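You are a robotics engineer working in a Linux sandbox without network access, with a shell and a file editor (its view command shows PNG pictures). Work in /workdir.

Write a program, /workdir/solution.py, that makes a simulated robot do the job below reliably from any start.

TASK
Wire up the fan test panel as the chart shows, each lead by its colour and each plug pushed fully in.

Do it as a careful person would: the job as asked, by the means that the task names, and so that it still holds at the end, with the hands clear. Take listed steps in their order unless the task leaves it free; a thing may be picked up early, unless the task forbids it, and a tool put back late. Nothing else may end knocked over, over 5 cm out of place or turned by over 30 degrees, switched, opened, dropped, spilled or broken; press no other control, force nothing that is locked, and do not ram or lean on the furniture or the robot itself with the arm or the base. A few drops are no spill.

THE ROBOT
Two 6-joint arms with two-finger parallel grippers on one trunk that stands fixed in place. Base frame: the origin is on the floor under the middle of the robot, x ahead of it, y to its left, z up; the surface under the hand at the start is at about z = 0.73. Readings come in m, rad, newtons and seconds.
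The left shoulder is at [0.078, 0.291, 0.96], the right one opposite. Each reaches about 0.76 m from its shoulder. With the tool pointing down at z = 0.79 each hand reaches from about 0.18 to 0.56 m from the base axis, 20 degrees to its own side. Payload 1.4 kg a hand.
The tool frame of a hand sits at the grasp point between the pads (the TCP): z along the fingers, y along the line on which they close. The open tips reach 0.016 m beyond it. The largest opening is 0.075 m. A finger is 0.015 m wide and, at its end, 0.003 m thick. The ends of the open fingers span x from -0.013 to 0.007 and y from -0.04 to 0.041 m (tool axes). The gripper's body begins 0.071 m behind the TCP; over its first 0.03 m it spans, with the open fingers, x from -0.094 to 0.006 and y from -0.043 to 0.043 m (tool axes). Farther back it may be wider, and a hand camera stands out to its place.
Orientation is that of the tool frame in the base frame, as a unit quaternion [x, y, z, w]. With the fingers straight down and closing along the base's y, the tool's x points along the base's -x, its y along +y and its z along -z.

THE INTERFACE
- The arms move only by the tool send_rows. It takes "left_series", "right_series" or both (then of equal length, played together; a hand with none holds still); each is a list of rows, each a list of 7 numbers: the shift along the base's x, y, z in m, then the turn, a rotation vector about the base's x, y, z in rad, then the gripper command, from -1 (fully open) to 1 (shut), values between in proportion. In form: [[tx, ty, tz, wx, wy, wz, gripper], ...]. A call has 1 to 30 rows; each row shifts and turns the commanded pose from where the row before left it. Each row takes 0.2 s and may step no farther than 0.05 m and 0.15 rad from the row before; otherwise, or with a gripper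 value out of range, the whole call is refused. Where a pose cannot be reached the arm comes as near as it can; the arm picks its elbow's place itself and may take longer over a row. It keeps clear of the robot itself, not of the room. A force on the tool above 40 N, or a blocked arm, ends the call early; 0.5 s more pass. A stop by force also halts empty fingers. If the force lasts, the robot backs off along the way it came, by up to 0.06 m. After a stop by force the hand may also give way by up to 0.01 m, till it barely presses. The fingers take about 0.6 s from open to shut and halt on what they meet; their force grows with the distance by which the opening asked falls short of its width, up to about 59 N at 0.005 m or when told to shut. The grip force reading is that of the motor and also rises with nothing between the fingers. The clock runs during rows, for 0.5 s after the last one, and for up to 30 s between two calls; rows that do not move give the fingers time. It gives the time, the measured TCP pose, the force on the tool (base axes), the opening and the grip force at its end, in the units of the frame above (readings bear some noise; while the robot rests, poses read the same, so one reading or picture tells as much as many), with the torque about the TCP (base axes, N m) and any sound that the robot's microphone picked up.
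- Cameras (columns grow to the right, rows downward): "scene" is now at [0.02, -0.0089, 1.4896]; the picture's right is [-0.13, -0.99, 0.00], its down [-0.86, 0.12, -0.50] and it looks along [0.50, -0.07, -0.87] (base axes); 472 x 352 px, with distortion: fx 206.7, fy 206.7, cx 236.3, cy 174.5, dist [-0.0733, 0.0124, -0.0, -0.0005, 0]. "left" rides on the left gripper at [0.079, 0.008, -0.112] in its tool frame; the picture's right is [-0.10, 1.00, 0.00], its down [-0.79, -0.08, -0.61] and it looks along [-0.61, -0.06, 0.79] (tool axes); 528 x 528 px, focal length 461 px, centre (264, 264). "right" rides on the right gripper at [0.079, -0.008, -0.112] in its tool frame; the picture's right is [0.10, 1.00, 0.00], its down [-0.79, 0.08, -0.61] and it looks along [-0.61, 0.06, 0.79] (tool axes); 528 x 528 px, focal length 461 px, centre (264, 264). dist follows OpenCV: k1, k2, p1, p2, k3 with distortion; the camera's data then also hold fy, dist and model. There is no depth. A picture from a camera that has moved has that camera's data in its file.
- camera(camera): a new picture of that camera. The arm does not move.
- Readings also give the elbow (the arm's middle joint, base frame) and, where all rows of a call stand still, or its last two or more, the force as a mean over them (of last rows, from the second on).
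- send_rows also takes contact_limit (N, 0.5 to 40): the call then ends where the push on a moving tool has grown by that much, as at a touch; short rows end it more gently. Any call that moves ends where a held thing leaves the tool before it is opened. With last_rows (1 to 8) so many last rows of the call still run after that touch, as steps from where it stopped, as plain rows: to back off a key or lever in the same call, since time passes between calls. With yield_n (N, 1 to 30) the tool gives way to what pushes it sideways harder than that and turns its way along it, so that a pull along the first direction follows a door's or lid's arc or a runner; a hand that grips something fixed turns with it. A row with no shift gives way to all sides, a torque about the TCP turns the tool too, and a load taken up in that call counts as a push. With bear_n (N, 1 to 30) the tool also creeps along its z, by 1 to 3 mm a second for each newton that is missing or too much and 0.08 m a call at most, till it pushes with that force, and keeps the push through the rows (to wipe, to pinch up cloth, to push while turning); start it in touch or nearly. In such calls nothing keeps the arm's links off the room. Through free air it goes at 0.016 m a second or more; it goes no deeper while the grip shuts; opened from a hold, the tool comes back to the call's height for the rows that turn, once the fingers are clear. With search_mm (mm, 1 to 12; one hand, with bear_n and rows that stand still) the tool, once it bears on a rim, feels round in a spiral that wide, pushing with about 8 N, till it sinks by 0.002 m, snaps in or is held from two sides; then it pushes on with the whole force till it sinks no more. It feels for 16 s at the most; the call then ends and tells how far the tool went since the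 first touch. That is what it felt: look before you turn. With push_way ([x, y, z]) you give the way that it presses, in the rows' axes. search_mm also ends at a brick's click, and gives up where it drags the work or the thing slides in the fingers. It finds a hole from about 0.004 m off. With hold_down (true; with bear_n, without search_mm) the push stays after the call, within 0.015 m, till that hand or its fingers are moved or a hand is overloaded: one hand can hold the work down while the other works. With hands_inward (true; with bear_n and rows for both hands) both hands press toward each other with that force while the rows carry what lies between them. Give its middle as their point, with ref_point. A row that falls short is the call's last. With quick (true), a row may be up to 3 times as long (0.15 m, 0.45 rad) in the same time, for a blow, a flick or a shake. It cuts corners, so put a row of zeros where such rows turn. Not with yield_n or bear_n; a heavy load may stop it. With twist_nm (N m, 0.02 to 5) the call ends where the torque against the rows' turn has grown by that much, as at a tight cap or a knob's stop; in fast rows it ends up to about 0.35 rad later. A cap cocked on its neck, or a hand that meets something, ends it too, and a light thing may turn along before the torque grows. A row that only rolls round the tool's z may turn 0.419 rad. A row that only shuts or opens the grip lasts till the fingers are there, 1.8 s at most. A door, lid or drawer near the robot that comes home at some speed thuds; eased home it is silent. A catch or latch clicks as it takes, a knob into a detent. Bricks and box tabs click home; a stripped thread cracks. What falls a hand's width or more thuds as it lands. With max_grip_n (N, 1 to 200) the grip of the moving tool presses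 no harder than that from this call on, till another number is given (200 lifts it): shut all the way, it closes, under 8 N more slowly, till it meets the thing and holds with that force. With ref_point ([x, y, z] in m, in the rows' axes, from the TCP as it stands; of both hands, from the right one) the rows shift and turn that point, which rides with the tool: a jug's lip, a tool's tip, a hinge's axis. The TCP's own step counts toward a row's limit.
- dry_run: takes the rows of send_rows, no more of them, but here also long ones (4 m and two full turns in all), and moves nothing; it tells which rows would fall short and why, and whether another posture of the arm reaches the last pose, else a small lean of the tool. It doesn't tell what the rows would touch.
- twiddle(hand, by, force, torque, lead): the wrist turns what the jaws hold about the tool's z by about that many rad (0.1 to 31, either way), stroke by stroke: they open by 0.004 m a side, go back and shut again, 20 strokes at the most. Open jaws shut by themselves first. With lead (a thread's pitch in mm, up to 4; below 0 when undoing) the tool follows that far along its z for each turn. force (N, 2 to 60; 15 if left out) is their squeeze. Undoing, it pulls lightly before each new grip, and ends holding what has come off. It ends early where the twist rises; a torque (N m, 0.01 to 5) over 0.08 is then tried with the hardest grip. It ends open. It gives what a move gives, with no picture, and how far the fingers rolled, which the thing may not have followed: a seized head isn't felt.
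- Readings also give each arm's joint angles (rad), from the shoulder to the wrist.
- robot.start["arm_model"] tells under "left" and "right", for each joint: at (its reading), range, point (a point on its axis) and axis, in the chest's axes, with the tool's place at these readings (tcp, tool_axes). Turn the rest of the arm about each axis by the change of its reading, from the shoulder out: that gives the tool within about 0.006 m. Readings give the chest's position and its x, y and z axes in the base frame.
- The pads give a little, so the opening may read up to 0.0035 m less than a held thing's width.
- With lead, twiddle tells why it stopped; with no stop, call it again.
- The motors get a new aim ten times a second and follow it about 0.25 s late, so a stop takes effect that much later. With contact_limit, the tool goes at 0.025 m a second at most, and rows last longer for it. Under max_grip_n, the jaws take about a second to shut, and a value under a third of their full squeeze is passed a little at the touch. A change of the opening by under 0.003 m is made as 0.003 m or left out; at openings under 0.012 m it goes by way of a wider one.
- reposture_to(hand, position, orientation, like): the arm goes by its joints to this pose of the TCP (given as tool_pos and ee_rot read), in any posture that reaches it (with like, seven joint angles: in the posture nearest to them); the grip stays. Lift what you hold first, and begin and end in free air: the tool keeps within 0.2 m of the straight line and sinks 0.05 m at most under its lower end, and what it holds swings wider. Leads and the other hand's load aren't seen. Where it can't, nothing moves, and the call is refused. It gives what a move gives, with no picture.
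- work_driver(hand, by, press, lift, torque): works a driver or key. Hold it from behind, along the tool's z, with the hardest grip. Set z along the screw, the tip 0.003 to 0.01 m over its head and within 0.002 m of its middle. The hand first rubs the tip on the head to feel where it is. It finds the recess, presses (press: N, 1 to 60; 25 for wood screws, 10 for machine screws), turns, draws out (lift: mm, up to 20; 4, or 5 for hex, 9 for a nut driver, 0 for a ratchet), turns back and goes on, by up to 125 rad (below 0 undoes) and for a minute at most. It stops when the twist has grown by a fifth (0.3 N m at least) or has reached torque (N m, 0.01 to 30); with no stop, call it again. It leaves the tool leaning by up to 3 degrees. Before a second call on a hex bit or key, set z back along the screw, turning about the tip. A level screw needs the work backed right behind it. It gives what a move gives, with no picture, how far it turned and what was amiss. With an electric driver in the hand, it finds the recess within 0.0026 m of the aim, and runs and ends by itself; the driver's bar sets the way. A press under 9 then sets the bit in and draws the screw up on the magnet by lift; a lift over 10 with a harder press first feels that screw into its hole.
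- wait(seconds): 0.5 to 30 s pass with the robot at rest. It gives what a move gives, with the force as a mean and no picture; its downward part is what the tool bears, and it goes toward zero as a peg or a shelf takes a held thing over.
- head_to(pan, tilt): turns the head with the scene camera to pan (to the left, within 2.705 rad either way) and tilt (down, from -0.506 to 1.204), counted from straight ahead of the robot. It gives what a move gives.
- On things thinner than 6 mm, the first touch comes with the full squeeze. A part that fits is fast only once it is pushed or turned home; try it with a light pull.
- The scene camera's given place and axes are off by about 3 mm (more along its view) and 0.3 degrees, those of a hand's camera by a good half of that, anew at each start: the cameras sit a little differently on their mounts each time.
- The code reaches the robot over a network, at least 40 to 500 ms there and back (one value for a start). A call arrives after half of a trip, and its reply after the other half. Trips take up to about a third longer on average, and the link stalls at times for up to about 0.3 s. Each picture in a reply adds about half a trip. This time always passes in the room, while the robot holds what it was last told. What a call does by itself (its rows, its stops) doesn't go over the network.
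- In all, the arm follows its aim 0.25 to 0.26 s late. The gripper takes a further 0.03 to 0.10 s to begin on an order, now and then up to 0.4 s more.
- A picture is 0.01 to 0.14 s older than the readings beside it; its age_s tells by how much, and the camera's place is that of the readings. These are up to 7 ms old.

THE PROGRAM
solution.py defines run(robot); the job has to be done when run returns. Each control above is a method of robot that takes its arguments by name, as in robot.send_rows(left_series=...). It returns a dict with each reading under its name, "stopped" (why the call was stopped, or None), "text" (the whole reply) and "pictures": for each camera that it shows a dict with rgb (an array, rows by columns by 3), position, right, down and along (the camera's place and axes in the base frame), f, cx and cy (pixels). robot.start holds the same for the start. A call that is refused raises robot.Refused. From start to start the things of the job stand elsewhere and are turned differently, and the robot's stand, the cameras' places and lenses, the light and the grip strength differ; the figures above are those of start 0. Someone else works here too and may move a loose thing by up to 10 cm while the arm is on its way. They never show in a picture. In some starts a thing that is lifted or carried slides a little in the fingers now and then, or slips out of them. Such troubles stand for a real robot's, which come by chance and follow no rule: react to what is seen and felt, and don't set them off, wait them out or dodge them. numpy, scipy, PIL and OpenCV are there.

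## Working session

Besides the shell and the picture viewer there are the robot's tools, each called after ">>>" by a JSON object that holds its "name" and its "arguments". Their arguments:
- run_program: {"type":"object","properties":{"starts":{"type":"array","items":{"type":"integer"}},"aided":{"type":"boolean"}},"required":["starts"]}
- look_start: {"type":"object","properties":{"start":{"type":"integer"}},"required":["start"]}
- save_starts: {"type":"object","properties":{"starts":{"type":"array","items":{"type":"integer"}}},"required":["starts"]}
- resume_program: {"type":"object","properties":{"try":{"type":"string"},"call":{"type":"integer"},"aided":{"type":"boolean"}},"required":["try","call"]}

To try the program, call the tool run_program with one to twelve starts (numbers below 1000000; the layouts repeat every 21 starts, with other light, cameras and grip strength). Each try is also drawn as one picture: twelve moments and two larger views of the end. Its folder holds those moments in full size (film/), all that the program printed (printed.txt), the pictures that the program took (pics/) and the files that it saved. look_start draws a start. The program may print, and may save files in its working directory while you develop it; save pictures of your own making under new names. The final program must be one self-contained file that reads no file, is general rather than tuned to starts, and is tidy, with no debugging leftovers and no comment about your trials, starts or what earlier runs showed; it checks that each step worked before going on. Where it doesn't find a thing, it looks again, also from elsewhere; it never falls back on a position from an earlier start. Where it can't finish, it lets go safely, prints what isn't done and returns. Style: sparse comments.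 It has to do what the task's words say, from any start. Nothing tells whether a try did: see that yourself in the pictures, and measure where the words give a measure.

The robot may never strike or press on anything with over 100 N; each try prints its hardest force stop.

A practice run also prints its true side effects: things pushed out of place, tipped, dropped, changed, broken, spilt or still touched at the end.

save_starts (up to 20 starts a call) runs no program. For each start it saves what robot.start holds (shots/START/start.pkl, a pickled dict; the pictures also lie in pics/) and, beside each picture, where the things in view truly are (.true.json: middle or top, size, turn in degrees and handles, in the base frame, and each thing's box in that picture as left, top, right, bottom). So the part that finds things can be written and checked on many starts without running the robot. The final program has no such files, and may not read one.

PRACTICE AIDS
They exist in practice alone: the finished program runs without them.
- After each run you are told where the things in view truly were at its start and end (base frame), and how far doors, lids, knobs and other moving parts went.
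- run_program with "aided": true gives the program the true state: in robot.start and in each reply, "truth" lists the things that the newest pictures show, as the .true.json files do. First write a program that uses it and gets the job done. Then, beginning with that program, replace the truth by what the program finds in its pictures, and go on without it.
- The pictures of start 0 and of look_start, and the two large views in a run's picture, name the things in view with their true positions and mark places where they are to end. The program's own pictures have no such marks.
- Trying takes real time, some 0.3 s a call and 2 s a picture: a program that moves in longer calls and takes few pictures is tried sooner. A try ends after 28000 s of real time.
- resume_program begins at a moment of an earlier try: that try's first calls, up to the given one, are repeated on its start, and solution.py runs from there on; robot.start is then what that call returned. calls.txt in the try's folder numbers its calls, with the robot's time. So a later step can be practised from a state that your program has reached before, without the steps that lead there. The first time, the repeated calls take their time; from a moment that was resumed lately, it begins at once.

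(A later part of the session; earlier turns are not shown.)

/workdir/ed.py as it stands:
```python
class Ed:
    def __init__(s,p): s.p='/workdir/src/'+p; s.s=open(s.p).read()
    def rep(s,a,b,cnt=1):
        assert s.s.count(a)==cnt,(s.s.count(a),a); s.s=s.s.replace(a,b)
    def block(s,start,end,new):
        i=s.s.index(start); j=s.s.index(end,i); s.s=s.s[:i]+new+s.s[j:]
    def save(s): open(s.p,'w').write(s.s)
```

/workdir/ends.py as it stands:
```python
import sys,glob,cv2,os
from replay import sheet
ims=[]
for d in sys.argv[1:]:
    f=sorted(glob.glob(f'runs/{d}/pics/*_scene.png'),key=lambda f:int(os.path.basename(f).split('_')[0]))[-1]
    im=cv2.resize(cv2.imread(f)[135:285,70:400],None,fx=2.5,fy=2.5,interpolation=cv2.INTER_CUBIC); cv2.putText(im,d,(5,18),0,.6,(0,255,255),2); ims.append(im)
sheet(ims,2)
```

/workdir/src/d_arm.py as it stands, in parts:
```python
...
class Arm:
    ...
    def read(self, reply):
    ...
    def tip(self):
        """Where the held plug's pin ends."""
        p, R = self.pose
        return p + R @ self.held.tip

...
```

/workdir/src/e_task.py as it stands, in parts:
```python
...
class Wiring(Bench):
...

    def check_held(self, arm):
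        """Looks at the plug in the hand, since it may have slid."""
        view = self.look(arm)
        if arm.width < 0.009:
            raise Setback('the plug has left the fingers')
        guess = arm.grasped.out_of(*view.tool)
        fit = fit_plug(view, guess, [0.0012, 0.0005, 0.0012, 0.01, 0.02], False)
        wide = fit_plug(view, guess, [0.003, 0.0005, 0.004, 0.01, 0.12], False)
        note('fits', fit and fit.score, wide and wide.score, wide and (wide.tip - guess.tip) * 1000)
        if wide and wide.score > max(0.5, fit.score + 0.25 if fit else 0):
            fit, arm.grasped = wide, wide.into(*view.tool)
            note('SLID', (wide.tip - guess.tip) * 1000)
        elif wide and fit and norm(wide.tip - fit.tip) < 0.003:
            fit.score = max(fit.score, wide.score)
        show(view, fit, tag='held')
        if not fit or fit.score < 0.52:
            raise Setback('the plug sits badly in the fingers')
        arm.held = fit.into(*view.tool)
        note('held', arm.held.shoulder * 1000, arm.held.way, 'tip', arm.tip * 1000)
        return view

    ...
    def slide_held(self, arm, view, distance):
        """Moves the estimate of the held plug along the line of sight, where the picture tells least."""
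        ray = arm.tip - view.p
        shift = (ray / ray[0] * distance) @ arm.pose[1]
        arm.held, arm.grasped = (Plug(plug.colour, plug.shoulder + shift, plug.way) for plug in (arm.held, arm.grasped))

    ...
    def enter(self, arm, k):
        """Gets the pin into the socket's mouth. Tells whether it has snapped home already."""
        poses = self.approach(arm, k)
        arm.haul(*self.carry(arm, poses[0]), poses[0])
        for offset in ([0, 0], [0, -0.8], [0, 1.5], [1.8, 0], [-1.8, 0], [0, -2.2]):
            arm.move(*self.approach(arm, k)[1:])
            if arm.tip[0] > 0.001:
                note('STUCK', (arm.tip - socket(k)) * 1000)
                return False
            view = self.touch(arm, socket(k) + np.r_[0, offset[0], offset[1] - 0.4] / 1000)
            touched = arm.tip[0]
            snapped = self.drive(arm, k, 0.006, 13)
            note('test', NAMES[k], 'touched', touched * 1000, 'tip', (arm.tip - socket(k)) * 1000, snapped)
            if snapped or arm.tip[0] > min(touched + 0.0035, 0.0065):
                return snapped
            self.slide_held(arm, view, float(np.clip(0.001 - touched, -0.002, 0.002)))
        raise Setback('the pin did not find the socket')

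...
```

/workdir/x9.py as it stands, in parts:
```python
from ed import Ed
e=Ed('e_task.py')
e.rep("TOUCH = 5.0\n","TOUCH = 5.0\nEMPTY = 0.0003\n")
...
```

```bash
cd /workdir && g(){ awk -v lo=$2 -v hi=$3 '/^ +#[0-9]+ /{n=substr($1,2)+0} n>=lo&&n<=hi' runs/$1/notes.txt | grep -E '^(fits|test|SETB)' | sed 's/  */ /g'; echo; }; g 029_start82 136 240 | head -16; g 029_start44 237 266; g 029_start43 245 300;  g 029_start70 195 289 | head -20
python3 - <<'E'
import glob,re,numpy as np
rows=[]
for d in sorted(glob.glob('runs/02[459]_*')):
    L=open(d+'/notes.txt').read().split('\n'); last=None; col=None
    for i,l in enumerate(L):
        w=l.replace('[',' ').replace(']',' ').split()
        if not w: continue
        if w[0]=='PLAN': col=w[1]
        if w[0]=='fits' and 'None' not in l: last=[float(x) for x in w[1:6]]
        if w[0]=='test' and last:
            t=float(w[3]); x=float(w[5]); ok=w[-1]=='True' or x>min(t+2.5,6.5)
            rows.append((last[1]-last[0],last[4],ok,col in('black','white')))
r=np.array(rows,float)
for lo,hi in((-1,0),(0,.05),(.05,.1),(.1,.15),(.15,.2),(.2,.25),(.25,1)):
    for a,b in((0,1.5),(1.5,3),(3,30)):
        m=(r[:,0]>=lo)&(r[:,0]<hi)&(abs(r[:,1])>=a)&(abs(r[:,1])<b); print('%5.2f dz %.1f n %3d miss %3d |'%(lo,a,m.sum(),(m&(r[:,2]==0)).sum()),end=' ')
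    print()
E
```

```text
fits 0.780 0.732 [ 1.86 -1.34 0.04]
fits 0.810 0.717 [ 2.47 -0.49 4.21]
fits 0.762 0.767 [ 3.61 -0.5 3.54]
test HIGH touched 2.493 tip [ 1.52 -0.28 0.38] False
fits 0.833 0.761 [ 3.97 -0.67 4.56]
fits 0.700 0.865 [-1.39 -0.11 7.51]
fits 0.825 0.805 [ 1.94 -0.29 3.73]
fits 0.750 0.805 [ 3.42 -0.56 3.13]
fits 0.675 0.714 [ 3.55 -0.69 3.31]
fits 0.744 0.864 [ 0.26 -0.35 7.56]
test HIGH touched 1.517 tip [ 0.15 -0.53 -1.99] False
fits 0.744 0.850 [ 0.38 -0.51 7.3 ]
fits 0.846 0.870 [ 2.54 -0.75 7.24]
fits 0.775 0.833 [ 0.66 -0.49 7.38]
fits 0.775 0.818 [ 3.72 -0.54 4.25]
test HIGH touched 0.724 tip [-0.01 0.65 -0.88] False
fits 0.825 0.814 [ 1.08 -2.23 1.03]
fits 0.786 0.717 [2.82 0.92 1.25]
fits 0.767 0.784 [-0.04 0.3 2.11]
test HIGH touched 0.638 tip [ 4.08 0.24 -3.54] False
SETBACK the plug did not go in

fits 0.852 1.000 [ 1.3 -0.53 3.45]
SETBACK stopped in row 3 (right hand): the held thing left the tool; the commanded pose is now the measured one
fits 0.744 0.906 [ 3.35 -1.01 5.49]
fits 0.833 0.945 [ 4.46 -0.96 5.75]
fits 0.750 0.764 [ 2.44 -0.61 6.23]
test 3 touched 1.289 tip [ 5.41 -1.06 -5.16] False
SETBACK the plug did not go in

fits 0.814 0.818 [ 0.72 -0.29 4.5 ]
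fits 0.791 0.814 [ 0.52 -0.12 3.96]
fits 0.814 0.818 [ 0.46 -0.17 3.99]
test 1 touched 1.467 tip [ 1.24 -1.79 -0.52] False
fits 0.837 0.848 [ 0.69 -0.2 3.67]
fits 0.837 0.829 [ 0.41 -0.15 4.03]
test 1 touched 1.110 tip [ 0.78 -0.18 -1.68] False
fits 0.780 0.857 [ 0.53 -0.15 4. ]
fits 0.814 0.833 [ 0.44 -0.23 3.95]
test 1 touched 1.521 tip [ 0.99 -0.72 0.62] False
fits 0.857 0.850 [ 0.56 -0.17 4.77]
fits 0.800 0.829 [ 0.28 -0.22 4.84]
test 1 touched 0.731 tip [ 0.23 0.16 -0.67] False
fits 0.857 0.886 [ 0.71 -0.21 4.5 ]
fits 0.833 0.857 [ 0.43 -0.16 4.66]
test 1 touched 1.222 tip [ 0.98 -2.07 -1.11] False
fits 0.814 0.833 [ 0.54 -0.19 4.8 ]
fits 0.837 0.829 [ 0.34 -0.21 4.87]
test 1 touched 1.241 tip [ 4.51 -2.26 -3.03] False
SETBACK the pin did not find the socket
-1.00 dz 0.0 n 157 miss  11 | -1.00 dz 1.5 n  44 miss   2 | -1.00 dz 3.0 n  28 miss   3 | 
 0.00 dz 0.0 n 151 miss  11 |  0.00 dz 1.5 n  46 miss   6 |  0.00 dz 3.0 n  22 miss  11 | 
 0.05 dz 0.0 n  56 miss   1 |  0.05 dz 1.5 n  12 miss   0 |  0.05 dz 3.0 n   8 miss   3 | 
 0.10 dz 0.0 n  16 miss   0 |  0.10 dz 1.5 n   6 miss   0 |  0.10 dz 3.0 n   5 miss   1 | 
 0.15 dz 0.0 n   4 miss   1 |  0.15 dz 1.5 n   2 miss   0 |  0.15 dz 3.0 n   5 miss   2 | 
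 0.20 dz 0.0 n   3 miss   0 |  0.20 dz 1.5 n   1 miss   0 |  0.20 dz 3.0 n   4 miss   4 | 
 0.25 dz 0.0 n   1 miss   0 |  0.25 dz 1.5 n   0 miss   0 |  0.25 dz 3.0 n   2 miss   1 | 
```

```bash
cd /workdir && python3 - <<'E'
from ed import Ed
e=Ed('e_task.py')
e.rep('''    def check_held(self, arm):
        """Looks at the plug in the hand, since it may have slid."""''','''    def check_held(self, arm, margin=0.15):
        """Looks at the plug in the hand. It counts as slid if another pose fits better by the margin."""''')
e.rep("fit.score + 0.25 if fit else 0","fit.score + margin if fit else 0")
e.rep("""            self.slide_held(arm, view, float(np.clip(0.001 - touched, -0.002, 0.002)))
""","""            missed = arm.tip[0] < touched + 0.001
            self.slide_held(arm, view, float(np.clip(0.001 - touched, -0.002, 0.002)))
            if missed:
                self.check_held(arm, 0.0)
""")
e.save()
E
python3 build.py && python3 undefined.py
```

```text
2019 lines
undefined set()
unknown attrs set()
unused {'__getattr__'}
```

>>> {"name": "run_program", "arguments": {"starts": [45,46,47,52,64,71,73,75,85,91,112,133]}}

```text
start 45: the program ran to its end; ended at 781 s after 441 calls; force stops 3, the hardest at 40 N; side effects: none; picture: runs/030_start45/film.png
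truly, at the start (base frame, m): yellow test lead middle [0.383, 0.489, 0.733]; yellow test plug middle [0.482, 0.547, 0.736], turned -52.0 degrees; yellow test plug middle [0.524, 0.494, 0.736], turned -52.0 degrees; red test lead middle [0.334, 0.416, 0.733]; red test plug middle [0.468, 0.433, 0.736], turned -97.0 degrees; red test plug middle [0.459, 0.366, 0.736], turned -97.0 degrees; green test lead middle [0.312, 0.274, 0.733]; green test plug middle [0.446, 0.288, 0.736], turned -99.0 degrees; green test plug middle [0.436, 0.221, 0.736], turned -99.0 degrees; black test lead middle [0.365, 0.157, 0.733]; black test plug middle [0.5, 0.167, 0.736], turned -100.0 degrees; black test plug middle [0.488, 0.1, 0.736], turned -100.0 degrees; white test lead middle [0.304, -0.026, 0.733]; white test plug middle [0.42, 0.042, 0.736], turned -74.0 degrees; white test plug middle [0.439, -0.023, 0.736], turned -74.0 degrees; blue test lead middle [0.294, -0.182, 0.735]
truly, at the end (base frame, m): yellow test lead middle [0.437, 0.177, 0.76]; yellow test plug middle [0.536, 0.265, 0.772], turned -89.0 degrees; yellow test plug middle [0.536, 0.075, 0.772], turned 90.0 degrees; red test lead middle [0.41, 0.4, 0.748]; red test plug middle [0.536, 0.455, 0.772], turned -90.0 degrees; red test plug middle [0.536, 0.345, 0.772], turned -90.0 degrees; green test lead middle [0.417, 0.15, 0.751]; green test plug middle [0.536, 0.225, 0.772], turned -90.0 degrees; green test plug middle [0.536, 0.035, 0.772], turned -91.0 degrees; black test lead middle [0.411, -0.084, 0.75]; black test plug middle [0.536, -0.045, 0.772], turned -90.0 degrees; black test plug middle [0.536, -0.155, 0.772], turned -90.0 degrees; white test lead middle [0.419, 0.188, 0.748]; white test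 plug middle [0.536, 0.305, 0.772], turned -89.0 degrees; white test plug middle [0.536, 0.115, 0.772], turned -90.0 degrees; blue test lead middle [0.424, 0.284, 0.756]
All leads are wired.

start 46: the program ran to its end; ended at 703 s after 412 calls; force stops 3, the hardest at 40 N; side effects: none; picture: runs/030_start46/film.png
truly, at the start (base frame, m): yellow test lead middle [0.266, 0.446, 0.734]; yellow test plug middle [0.401, 0.449, 0.736], turned -102.0 degrees; yellow test plug middle [0.384, 0.38, 0.736], turned -103.0 degrees; red test lead middle [0.336, 0.348, 0.733]; red test plug middle [0.463, 0.309, 0.736], turned -123.0 degrees; red test plug middle [0.431, 0.248, 0.736], turned -123.0 degrees; green test lead middle [0.343, 0.19, 0.733]; green test plug middle [0.478, 0.193, 0.736], turned -103.0 degrees; green test plug middle [0.462, 0.127, 0.736], turned -103.0 degrees; black test lead middle [0.339, 0.081, 0.733]; black test plug middle [0.473, 0.063, 0.736], turned -112.0 degrees; black test plug middle [0.447, 0.0, 0.736], turned -112.0 degrees; white test lead middle [0.314, -0.094, 0.734]; white test plug middle [0.433, -0.046, 0.736], turned -85.0 degrees; white test plug middle [0.453, -0.106, 0.737], turned -86.0 degrees; blue test lead middle [0.328, -0.132, 0.733]
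truly, at the end (base frame, m): yellow test lead middle [0.45, 0.04, 0.764]; yellow test plug middle [0.536, 0.165, 0.772], turned -89.0 degrees; yellow test plug middle [0.536, -0.025, 0.772], turned 89.0 degrees; red test lead middle [0.409, 0.297, 0.751]; red test plug middle [0.536, 0.355, 0.772], turned -90.0 degrees; red test plug middle [0.536, 0.245, 0.772], turned -90.0 degrees; green test lead middle [0.418, 0.049, 0.749]; green test plug middle [0.536, 0.125, 0.772], turned -90.0 degrees; green test plug middle [0.536, -0.065, 0.772], turned -91.0 degrees; black test lead middle [0.409, -0.199, 0.75]; black test plug middle [0.536, -0.145, 0.772], turned -90.0 degrees; black test plug middle [0.536, -0.255, 0.772], turned -90.0 degrees; white test lead middle [0.421, 0.085, 0.751]; white test plug middle [0.536, 0.205, 0.772], turned -90.0 degrees; white test plug middle [0.536, 0.015, 0.772], turned -90.0 degrees; blue test lead middle [0.458, 0.192, 0.765]
All leads are wired.

start 47: the program ran to its end; ended at 873 s after 538 calls; force stops 1, the hardest at 40 N; side effects: none; picture: runs/030_start47/film.png
truly, at the start (base frame, m): yellow test lead middle [0.259, 0.522, 0.733]; yellow test plug middle [0.393, 0.536, 0.736], turned -98.0 degrees; yellow test plug middle [0.383, 0.469, 0.736], turned -98.0 degrees; red test lead middle [0.238, 0.308, 0.732]; red test plug middle [0.372, 0.33, 0.736], turned -95.0 degrees; red test plug middle [0.363, 0.263, 0.736], turned -95.0 degrees; green test lead middle [0.346, 0.338, 0.733]; green test plug middle [0.476, 0.372, 0.736], turned -90.0 degrees; green test plug middle [0.477, 0.304, 0.736], turned -90.0 degrees; black test lead middle [0.337, 0.198, 0.733]; black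 test plug middle [0.47, 0.219, 0.736], turned -96.0 degrees; black test plug middle [0.464, 0.151, 0.736], turned -96.0 degrees; white test lead middle [0.339, -0.019, 0.733]; white test plug middle [0.433, 0.082, 0.736], turned -55.0 degrees; white test plug middle [0.463, 0.02, 0.736], turned -56.0 degrees; blue test lead middle [0.292, -0.109, 0.734]
truly, at the end (base frame, m): yellow test lead middle [0.436, 0.17, 0.759]; yellow test plug middle [0.536, 0.265, 0.772], turned 91.0 degrees; yellow test plug middle [0.536, 0.075, 0.772], turned 89.0 degrees; red test lead middle [0.435, 0.341, 0.754]; red test plug middle [0.536, 0.455, 0.772], turned -89.0 degrees; red test plug middle [0.536, 0.345, 0.772], turned -90.0 degrees; green test lead middle [0.431, 0.165, 0.753]; green test plug middle [0.536, 0.225, 0.772], turned -90.0 degrees; green test plug middle [0.536, 0.035, 0.772], turned -90.0 degrees; black test lead middle [0.42, -0.107, 0.758]; black test plug middle [0.536, -0.045, 0.772], turned -89.0 degrees; white test lead middle [0.415, 0.211, 0.747]; white test plug middle [0.536, 0.305, 0.772], turned -90.0 degrees; white test plug middle [0.536, 0.115, 0.772], turned -90.0 degrees; blue test lead middle [0.423, 0.285, 0.753]; blue test plug middle [0.536, 0.415, 0.772], turned -90.0 degrees
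All leads are wired.

start 52: the program ran to its end; ended at 947 s after 558 calls; force stops 0; side effects: none; picture: runs/030_start52/film.png
truly, at the start (base frame, m): yellow test lead middle [0.308, 0.44, 0.733]; yellow test plug middle [0.443, 0.441, 0.736], turned -104.0 degrees; yellow test plug middle [0.426, 0.375, 0.736], turned -104.0 degrees; red test lead middle [0.317, 0.209, 0.733]; red test plug middle [0.403, 0.313, 0.736], turned -54.0 degrees; red test plug middle [0.442, 0.258, 0.736], turned -54.0 degrees; green test lead middle [0.292, 0.136, 0.734]; green test plug middle [0.419, 0.183, 0.737], turned -82.0 degrees; green test plug middle [0.426, 0.116, 0.736], turned -85.0 degrees; black test lead middle [0.275, -0.049, 0.734]; black test plug middle [0.385, -0.001, 0.736], turned -93.0 degrees; black test plug middle [0.423, -0.071, 0.736], turned -86.0 degrees; white test lead middle [0.254, -0.065, 0.733]; white test plug middle [0.386, -0.037, 0.736], turned -92.0 degrees; white test plug middle [0.383, -0.105, 0.736], turned -92.0 degrees; blue test lead middle [0.275, -0.162, 0.733]
truly, at the end (base frame, m): yellow test lead middle [0.399, 0.054, 0.762]; yellow test plug middle [0.486, 0.165, 0.772], turned -89.0 degrees; yellow test plug middle [0.486, -0.025, 0.772], turned -90.0 degrees; red test lead middle [0.36, 0.302, 0.747]; red test plug middle [0.486, 0.355, 0.772], turned -90.0 degrees; red test plug middle [0.486, 0.245, 0.772], turned -90.0 degrees; green test lead middle [0.371, 0.007, 0.756]; green test plug middle [0.486, 0.125, 0.772], turned -89.0 degrees; green test plug middle [0.486, -0.065, 0.772], turned -90.0 degrees; black test lead middle [0.414, -0.146, 0.754]; black test plug middle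 [0.486, -0.145, 0.772], turned 89.0 degrees; black test plug middle [0.486, -0.255, 0.772], turned 90.0 degrees; white test lead middle [0.421, 0.045, 0.751]; white test plug middle [0.486, 0.204, 0.772], turned -89.0 degrees; white test plug middle [0.486, 0.015, 0.772], turned -90.0 degrees; blue test lead middle [0.375, 0.184, 0.755]
All leads are wired.

start 64: the program ran to its end; ended at 994 s after 619 calls; force stops 0; side effects: none; picture: runs/030_start64/film.png
truly, at the start (base frame, m): yellow test lead middle [0.35, 0.335, 0.733]; yellow test plug middle [0.465, 0.404, 0.736], turned -73.0 degrees; yellow test plug middle [0.484, 0.339, 0.736], turned -73.0 degrees; red test lead middle [0.303, 0.226, 0.733]; red test plug middle [0.433, 0.264, 0.736], turned -88.0 degrees; red test plug middle [0.435, 0.196, 0.736], turned -88.0 degrees; green test lead middle [0.32, 0.12, 0.733]; green test plug middle [0.449, 0.16, 0.736], turned -87.0 degrees; green test plug middle [0.452, 0.092, 0.736], turned -87.0 degrees; black test lead middle [0.263, -0.152, 0.735]; black test plug middle [0.388, -0.104, 0.736], turned -82.0 degrees; black test plug middle [0.397, -0.171, 0.737], turned -83.0 degrees; white test lead middle [0.284, -0.173, 0.735]; white test plug middle [0.416, -0.138, 0.736], turned -89.0 degrees; white test plug middle [0.413, -0.207, 0.737], turned -92.0 degrees; blue test lead middle [0.304, -0.221, 0.734]
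truly, at the end (base frame, m): yellow test lead middle [0.365, -0.019, 0.753]; yellow test plug middle [0.486, 0.065, 0.772], turned -90.0 degrees; yellow test plug middle [0.486, -0.125, 0.772], turned -90.0 degrees; red test lead middle [0.359, 0.2, 0.75]; red test plug middle [0.486, 0.255, 0.772], turned -90.0 degrees; red test plug middle [0.486, 0.145, 0.772], turned -90.0 degrees; green test lead middle [0.391, -0.068, 0.758]; green test plug middle [0.486, 0.025, 0.772], turned -90.0 degrees; green test plug middle [0.486, -0.165, 0.772], turned 89.0 degrees; black test lead middle [0.468, -0.223, 0.761]; black test plug middle [0.486, -0.245, 0.772], turned 90.0 degrees; black test plug middle [0.486, -0.355, 0.772], turned -91.0 degrees; white test lead middle [0.368, 0.005, 0.754]; white test plug middle [0.486, 0.105, 0.772], turned -90.0 degrees; white test plug middle [0.486, -0.085, 0.772], turned 91.0 degrees; blue test lead middle [0.412, 0.085, 0.762]
All leads are wired.

start 71: the program ran to its end; ended at 719 s after 474 calls; force stops 3, the hardest at 40 N; side effects: none; picture: runs/030_start71/film.png
truly, at the start (base frame, m): yellow test lead middle [0.33, 0.394, 0.734]; yellow test plug middle [0.439, 0.475, 0.736], turned -67.0 degrees; yellow test plug middle [0.462, 0.415, 0.736], turned -67.0 degrees; red test lead middle [0.321, 0.335, 0.734]; red test plug middle [0.455, 0.316, 0.736], turned -109.0 degrees; red test plug middle [0.428, 0.255, 0.736], turned -114.0 degrees; green test lead middle [0.247, 0.116, 0.733]; green test plug middle [0.382, 0.114, 0.736], turned -106.0 degrees; green test plug middle [0.363, 0.048, 0.737], turned -106.0 degrees; black test lead middle [0.358, 0.039, 0.733]; black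 test plug middle [0.472, 0.111, 0.736], turned -72.0 degrees; black test plug middle [0.493, 0.046, 0.736], turned -72.0 degrees; white test lead middle [0.356, -0.097, 0.733]; white test plug middle [0.479, -0.042, 0.736], turned -80.0 degrees; white test plug middle [0.49, -0.109, 0.736], turned -80.0 degrees; blue test lead middle [0.286, -0.253, 0.733]
truly, at the end (base frame, m): yellow test lead middle [0.447, 0.088, 0.759]; yellow test plug middle [0.536, 0.165, 0.772], turned -90.0 degrees; yellow test plug middle [0.536, -0.025, 0.772], turned 90.0 degrees; red test lead middle [0.461, 0.226, 0.757]; red test plug middle [0.536, 0.355, 0.772], turned -90.0 degrees; red test plug middle [0.536, 0.245, 0.772], turned -90.0 degrees; green test lead middle [0.419, 0.013, 0.75]; green test plug middle [0.536, 0.125, 0.772], turned -90.0 degrees; green test plug middle [0.536, -0.065, 0.772], turned 168.0 degrees; black test lead middle [0.449, -0.131, 0.752]; black test plug middle [0.536, -0.145, 0.772], turned -90.0 degrees; black test plug middle [0.536, -0.255, 0.772], turned -91.0 degrees; white test lead middle [0.438, 0.062, 0.749]; white test plug middle [0.536, 0.205, 0.772], turned -90.0 degrees; white test plug middle [0.536, 0.015, 0.772], turned -90.0 degrees; blue test lead middle [0.453, 0.192, 0.765]
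All leads are wired.

start 73: the program ran to its end; ended at 794 s after 477 calls; force stops 0; side effects: none; picture: runs/030_start73/film.png
truly, at the start (base frame, m): yellow test lead middle [0.308, 0.44, 0.733]; yellow test plug middle [0.443, 0.441, 0.736], turned -104.0 degrees; yellow test plug middle [0.426, 0.375, 0.736], turned -104.0 degrees; red test lead middle [0.317, 0.209, 0.733]; red test plug middle [0.403, 0.313, 0.736], turned -54.0 degrees; red test plug middle [0.442, 0.258, 0.736], turned -54.0 degrees; green test lead middle [0.292, 0.136, 0.734]; green test plug middle [0.419, 0.183, 0.737], turned -82.0 degrees; green test plug middle [0.426, 0.116, 0.736], turned -85.0 degrees; black test lead middle [0.275, -0.049, 0.734]; black test plug middle [0.385, -0.001, 0.736], turned -93.0 degrees; black test plug middle [0.423, -0.071, 0.736], turned -86.0 degrees; white test lead middle [0.254, -0.065, 0.733]; white test plug middle [0.386, -0.037, 0.736], turned -92.0 degrees; white test plug middle [0.383, -0.105, 0.736], turned -92.0 degrees; blue test lead middle [0.275, -0.162, 0.733]
truly, at the end (base frame, m): yellow test lead middle [0.388, 0.065, 0.763]; yellow test plug middle [0.486, 0.165, 0.772], turned -90.0 degrees; yellow test plug middle [0.486, -0.025, 0.772], turned 90.0 degrees; red test lead middle [0.363, 0.279, 0.755]; red test plug middle [0.486, 0.354, 0.772], turned -89.0 degrees; red test plug middle [0.486, 0.245, 0.772], turned -90.0 degrees; green test lead middle [0.364, 0.028, 0.751]; green test plug middle [0.486, 0.125, 0.772], turned -90.0 degrees; green test plug middle [0.486, -0.065, 0.772], turned -90.0 degrees; black test lead middle [0.406, -0.135, 0.756]; black test plug middle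 [0.486, -0.145, 0.772], turned 90.0 degrees; black test plug middle [0.486, -0.255, 0.772], turned 89.0 degrees; white test lead middle [0.396, 0.056, 0.75]; white test plug middle [0.486, 0.205, 0.772], turned -89.0 degrees; white test plug middle [0.486, 0.015, 0.772], turned -90.0 degrees; blue test lead middle [0.406, 0.187, 0.757]
All leads are wired.

start 75: the program ran to its end; ended at 886 s after 576 calls; force stops 4, the hardest at 40 N; side effects: none; picture: runs/030_start75/film.png
truly, at the start (base frame, m): yellow test lead middle [0.318, 0.306, 0.733]; yellow test plug middle [0.403, 0.366, 0.736], turned -93.0 degrees; yellow test plug middle [0.481, 0.293, 0.736], turned -83.0 degrees; red test lead middle [0.336, 0.292, 0.734]; red test plug middle [0.466, 0.328, 0.736], turned -90.0 degrees; red test plug middle [0.467, 0.26, 0.736], turned -90.0 degrees; green test lead middle [0.272, 0.165, 0.733]; green test plug middle [0.407, 0.174, 0.736], turned -101.0 degrees; green test plug middle [0.394, 0.111, 0.736], turned -97.0 degrees; black test lead middle [0.352, 0.051, 0.733]; black test plug middle [0.473, 0.111, 0.736], turned -75.0 degrees; black test plug middle [0.486, 0.045, 0.736], turned -78.0 degrees; white test lead middle [0.339, -0.113, 0.733]; white test plug middle [0.448, -0.032, 0.736], turned -75.0 degrees; white test plug middle [0.47, -0.097, 0.736], turned -63.0 degrees; blue test lead middle [0.269, -0.136, 0.734]
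truly, at the end (base frame, m): yellow test lead middle [0.452, 0.13, 0.756]; yellow test plug middle [0.536, 0.165, 0.772], turned -90.0 degrees; yellow test plug middle [0.536, -0.025, 0.772], turned -91.0 degrees; red test lead middle [0.459, 0.252, 0.753]; red test plug middle [0.536, 0.355, 0.772], turned 69.0 degrees; red test plug middle [0.535, 0.245, 0.772], turned -90.0 degrees; green test lead middle [0.45, 0.086, 0.756]; green test plug middle [0.536, 0.125, 0.772], turned -91.0 degrees; green test plug middle [0.536, -0.065, 0.772], turned -91.0 degrees; black test lead middle [0.409, -0.198, 0.75]; black test plug middle [0.536, -0.145, 0.772], turned -90.0 degrees; black test plug middle [0.536, -0.255, 0.772], turned -90.0 degrees; white test lead middle [0.457, 0.144, 0.762]; white test plug middle [0.536, 0.205, 0.772], turned -90.0 degrees; white test plug middle [0.536, 0.015, 0.772], turned -91.0 degrees; blue test lead middle [0.467, 0.194, 0.768]
All leads are wired.

start 85: the program ran to its end; ended at 1088 s after 590 calls; force stops 4, the hardest at 40 N; side effects: none; picture: runs/030_start85/film.png
truly, at the start (base frame, m): yellow test lead middle [0.35, 0.335, 0.733]; yellow test plug middle [0.465, 0.404, 0.736], turned -73.0 degrees; yellow test plug middle [0.484, 0.339, 0.736], turned -73.0 degrees; red test lead middle [0.303, 0.226, 0.733]; red test plug middle [0.433, 0.264, 0.736], turned -88.0 degrees; red test plug middle [0.435, 0.196, 0.736], turned -88.0 degrees; green test lead middle [0.32, 0.12, 0.733]; green test plug middle [0.449, 0.16, 0.736], turned -87.0 degrees; green test plug middle [0.452, 0.092, 0.736], turned -87.0 degrees; black test lead middle [0.263, -0.152, 0.735]; black test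 plug middle [0.388, -0.104, 0.736], turned -82.0 degrees; black test plug middle [0.397, -0.171, 0.737], turned -83.0 degrees; white test lead middle [0.284, -0.173, 0.735]; white test plug middle [0.416, -0.138, 0.736], turned -89.0 degrees; white test plug middle [0.413, -0.207, 0.737], turned -92.0 degrees; blue test lead middle [0.304, -0.221, 0.734]
truly, at the end (base frame, m): yellow test lead middle [0.377, -0.002, 0.753]; yellow test plug middle [0.486, 0.065, 0.772], turned -89.0 degrees; yellow test plug middle [0.486, -0.125, 0.772], turned -90.0 degrees; red test lead middle [0.359, 0.201, 0.749]; red test plug middle [0.486, 0.255, 0.772], turned -90.0 degrees; red test plug middle [0.486, 0.145, 0.772], turned -90.0 degrees; green test lead middle [0.392, -0.103, 0.758]; green test plug middle [0.486, 0.025, 0.772], turned -90.0 degrees; green test plug middle [0.486, -0.165, 0.772], turned -90.0 degrees; black test lead middle [0.419, -0.233, 0.751]; black test plug middle [0.486, -0.244, 0.772], turned -92.0 degrees; black test plug middle [0.486, -0.355, 0.772], turned -90.0 degrees; white test lead middle [0.451, -0.063, 0.763]; white test plug middle [0.486, 0.105, 0.772], turned -89.0 degrees; white test plug middle [0.486, -0.085, 0.772], turned -90.0 degrees; blue test lead middle [0.394, 0.097, 0.755]
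All leads are wired.

start 91: the program ran to its end; ended at 689 s after 425 calls; force stops 0; side effects: none; picture: runs/030_start91/film.png
truly, at the start (base frame, m): yellow test lead middle [0.313, 0.553, 0.733]; yellow test plug middle [0.447, 0.562, 0.736], turned -100.0 degrees; yellow test plug middle [0.435, 0.496, 0.736], turned -100.0 degrees; red test lead middle [0.262, 0.395, 0.733]; red test plug middle [0.394, 0.432, 0.736], turned -86.0 degrees; red test plug middle [0.391, 0.375, 0.736], turned -86.0 degrees; green test lead middle [0.354, 0.33, 0.733]; green test plug middle [0.483, 0.29, 0.736], turned -121.0 degrees; green test plug middle [0.447, 0.232, 0.736], turned -122.0 degrees; black test lead middle [0.333, 0.068, 0.733]; black test plug middle [0.466, 0.093, 0.736], turned -94.0 degrees; black test plug middle [0.461, 0.025, 0.736], turned -94.0 degrees; white test lead middle [0.336, 0.027, 0.734]; white test plug middle [0.466, 0.062, 0.736], turned -90.0 degrees; white test plug middle [0.466, -0.006, 0.736], turned -90.0 degrees; blue test lead middle [0.305, -0.073, 0.733]
truly, at the end (base frame, m): yellow test lead middle [0.437, 0.158, 0.762]; yellow test plug middle [0.536, 0.265, 0.772], turned -89.0 degrees; yellow test plug middle [0.536, 0.075, 0.772], turned 89.0 degrees; red test lead middle [0.409, 0.404, 0.749]; red test plug middle [0.536, 0.455, 0.772], turned -90.0 degrees; red test plug middle [0.536, 0.345, 0.772], turned -90.0 degrees; green test lead middle [0.415, 0.139, 0.753]; green test plug middle [0.536, 0.225, 0.772], turned -90.0 degrees; green test plug middle [0.536, 0.035, 0.772], turned -90.0 degrees; black test lead middle [0.409, -0.097, 0.75]; black test plug middle [0.536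, -0.045, 0.772], turned -90.0 degrees; black test plug middle [0.536, -0.155, 0.772], turned -90.0 degrees; white test lead middle [0.415, 0.206, 0.749]; white test plug middle [0.536, 0.305, 0.772], turned -90.0 degrees; white test plug middle [0.536, 0.115, 0.772], turned -90.0 degrees; blue test lead middle [0.464, 0.297, 0.764]
All leads are wired.

start 112: the program ran to its end; ended at 944 s after 495 calls; force stops 3, the hardest at 40 N; side effects: none; picture: runs/030_start112/film.png
truly, at the start (base frame, m): yellow test lead middle [0.313, 0.553, 0.733]; yellow test plug middle [0.447, 0.562, 0.736], turned -100.0 degrees; yellow test plug middle [0.435, 0.496, 0.736], turned -100.0 degrees; red test lead middle [0.262, 0.395, 0.733]; red test plug middle [0.394, 0.432, 0.736], turned -86.0 degrees; red test plug middle [0.391, 0.375, 0.736], turned -86.0 degrees; green test lead middle [0.354, 0.33, 0.733]; green test plug middle [0.483, 0.29, 0.736], turned -121.0 degrees; green test plug middle [0.447, 0.232, 0.736], turned -122.0 degrees; black test lead middle [0.333, 0.068, 0.733]; black test plug middle [0.466, 0.093, 0.736], turned -94.0 degrees; black test plug middle [0.461, 0.025, 0.736], turned -94.0 degrees; white test lead middle [0.336, 0.027, 0.734]; white test plug middle [0.466, 0.062, 0.736], turned -90.0 degrees; white test plug middle [0.466, -0.006, 0.736], turned -90.0 degrees; blue test lead middle [0.305, -0.073, 0.733]
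truly, at the end (base frame, m): yellow test lead middle [0.438, 0.177, 0.761]; yellow test plug middle [0.536, 0.265, 0.772], turned -90.0 degrees; yellow test plug middle [0.536, 0.075, 0.772], turned 89.0 degrees; red test lead middle [0.409, 0.401, 0.749]; red test plug middle [0.536, 0.455, 0.772], turned -90.0 degrees; red test plug middle [0.536, 0.345, 0.772], turned -90.0 degrees; green test lead middle [0.443, 0.154, 0.761]; green test plug middle [0.536, 0.225, 0.772], turned 90.0 degrees; green test plug middle [0.536, 0.035, 0.772], turned -90.0 degrees; black test lead middle [0.424, -0.117, 0.755]; black test plug middle [0.536, -0.045, 0.772], turned -89.0 degrees; black test plug middle [0.536, -0.155, 0.772], turned -90.0 degrees; white test lead middle [0.416, 0.216, 0.747]; white test plug middle [0.536, 0.305, 0.772], turned -90.0 degrees; white test plug middle [0.536, 0.115, 0.772], turned -90.0 degrees; blue test lead middle [0.454, 0.276, 0.765]
All leads are wired.

start 133: the program ran to its end; ended at 776 s after 477 calls; force stops 0; side effects: none; picture: runs/030_start133/film.png
truly, at the start (base frame, m): yellow test lead middle [0.313, 0.553, 0.733]; yellow test plug middle [0.435, 0.496, 0.736], turned -100.0 degrees; red test lead middle [0.262, 0.395, 0.733]; red test plug middle [0.394, 0.432, 0.736], turned -86.0 degrees; red test plug middle [0.391, 0.375, 0.736], turned -86.0 degrees; green test lead middle [0.354, 0.33, 0.733]; green test plug middle [0.483, 0.29, 0.736], turned -121.0 degrees; green test plug middle [0.447, 0.232, 0.736], turned -122.0 degrees; black test lead middle [0.333, 0.068, 0.733]; black test plug middle [0.466, 0.093, 0.736], turned -94.0 degrees; black test plug middle [0.461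, 0.025, 0.736], turned -94.0 degrees; white test lead middle [0.336, 0.027, 0.734]; white test plug middle [0.466, 0.062, 0.736], turned -90.0 degrees; white test plug middle [0.466, -0.006, 0.736], turned -90.0 degrees; blue test lead middle [0.305, -0.073, 0.733]; blue test plug middle [0.436, -0.04, 0.736], turned -90.0 degrees
truly, at the end (base frame, m): yellow test lead middle [0.438, 0.158, 0.761]; yellow test plug middle [0.536, 0.265, 0.772], turned -90.0 degrees; yellow test plug middle [0.536, 0.075, 0.771], turned 88.0 degrees; red test lead middle [0.41, 0.411, 0.751]; red test plug middle [0.536, 0.455, 0.772], turned -90.0 degrees; red test plug middle [0.536, 0.345, 0.772], turned -90.0 degrees; green test lead middle [0.419, 0.149, 0.752]; green test plug middle [0.536, 0.225, 0.772], turned -91.0 degrees; green test plug middle [0.536, 0.035, 0.772], turned -90.0 degrees; black test lead middle [0.409, -0.099, 0.75]; black test plug middle [0.536, -0.045, 0.772], turned -90.0 degrees; black test plug middle [0.536, -0.155, 0.772], turned -90.0 degrees; white test lead middle [0.417, 0.191, 0.749]; white test plug middle [0.536, 0.305, 0.772], turned -89.0 degrees; white test plug middle [0.536, 0.115, 0.772], turned -90.0 degrees; blue test lead middle [0.457, 0.295, 0.759]
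All leads are wired.
```

```bash
cd /workdir && ls && ls runs | tail -15 && python3 ends.py $(cd runs; ls -d 030_*) && ls -la v/a.png
```

```text
back.pkl
build.py
cal.pkl
det.pkl
ed.py
ends.py
g1.py
g10.py
g100.py
g101.py
g102.py
g103.py
g104.py
g11.py
g12.py
g13.py
g14.py
g15.py
g16.py
g17.py
g18.py
g19.py
g2.py
g20.py
g21.py
g22.py
g23.py
g24.py
g25.py
g26.py
g27.py
g28.py
g29.py
g3.py
g30.py
g31.py
g32.py
g33.py
g34.py
g35.py
g36.py
g37.py
g38.py
g39.py
g4.py
g40.py
g41.py
g42.py
g43.py
g44.py
g45.py
g46.py
g47.py
g48.py
g49.py
g5.py
g50.py
g51.py
g52.py
g53.py
g54.py
g55.py
g56.py
g57.py
g58.py
g59.py
g6.py
g60.py
g61.py
g62.py
g63.py
g64.py
g65.py
g66.py
g67.py
g68.py
g69.py
g7.py
g70.py
g71.py
g72.py
g73.py
g74.py
g75.py
g76.py
g77.py
g78.py
g79.py
g8.py
g80.py
g81.py
g82.py
g83.py
g84.py
g85.py
g86.py
g87.py
g88.py
g88b.py
g89.py
g9.py
g90.py
g91.py
g92.py
g93.py
g94.py
g95.py
g96.py
g97.py
g98.py
g99.py
harness.py
kin.py
lags.pkl
look.py
mkresume.py
mont.py
o32.txt
obs.pkl
pan.py
pics
plugobs.pkl
r1.py
r2.py
r3.py
replay.py
reshow.py
runs
seg.sh
shots
sm.sh
solution.py
src
src_v1
src_v2
src_v3
src_v4
src_v5
src_v6
src_v7
start0
summ.py
t1.py
timeline.py
truthlib.py
undefined.py
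v
x1.py
x10.py
x2.py
x3.py
x4.py
x5.py
x6.py
x7.py
x8.py
x9.py
029_start60
029_start70
029_start82
030_start112
030_start133
030_start45
030_start46
030_start47
030_start52
030_start64
030_start71
030_start73
030_start75
030_start85
030_start91
-rw-r--r-- 1 agent agent 3782205 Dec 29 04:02 v/a.png
```

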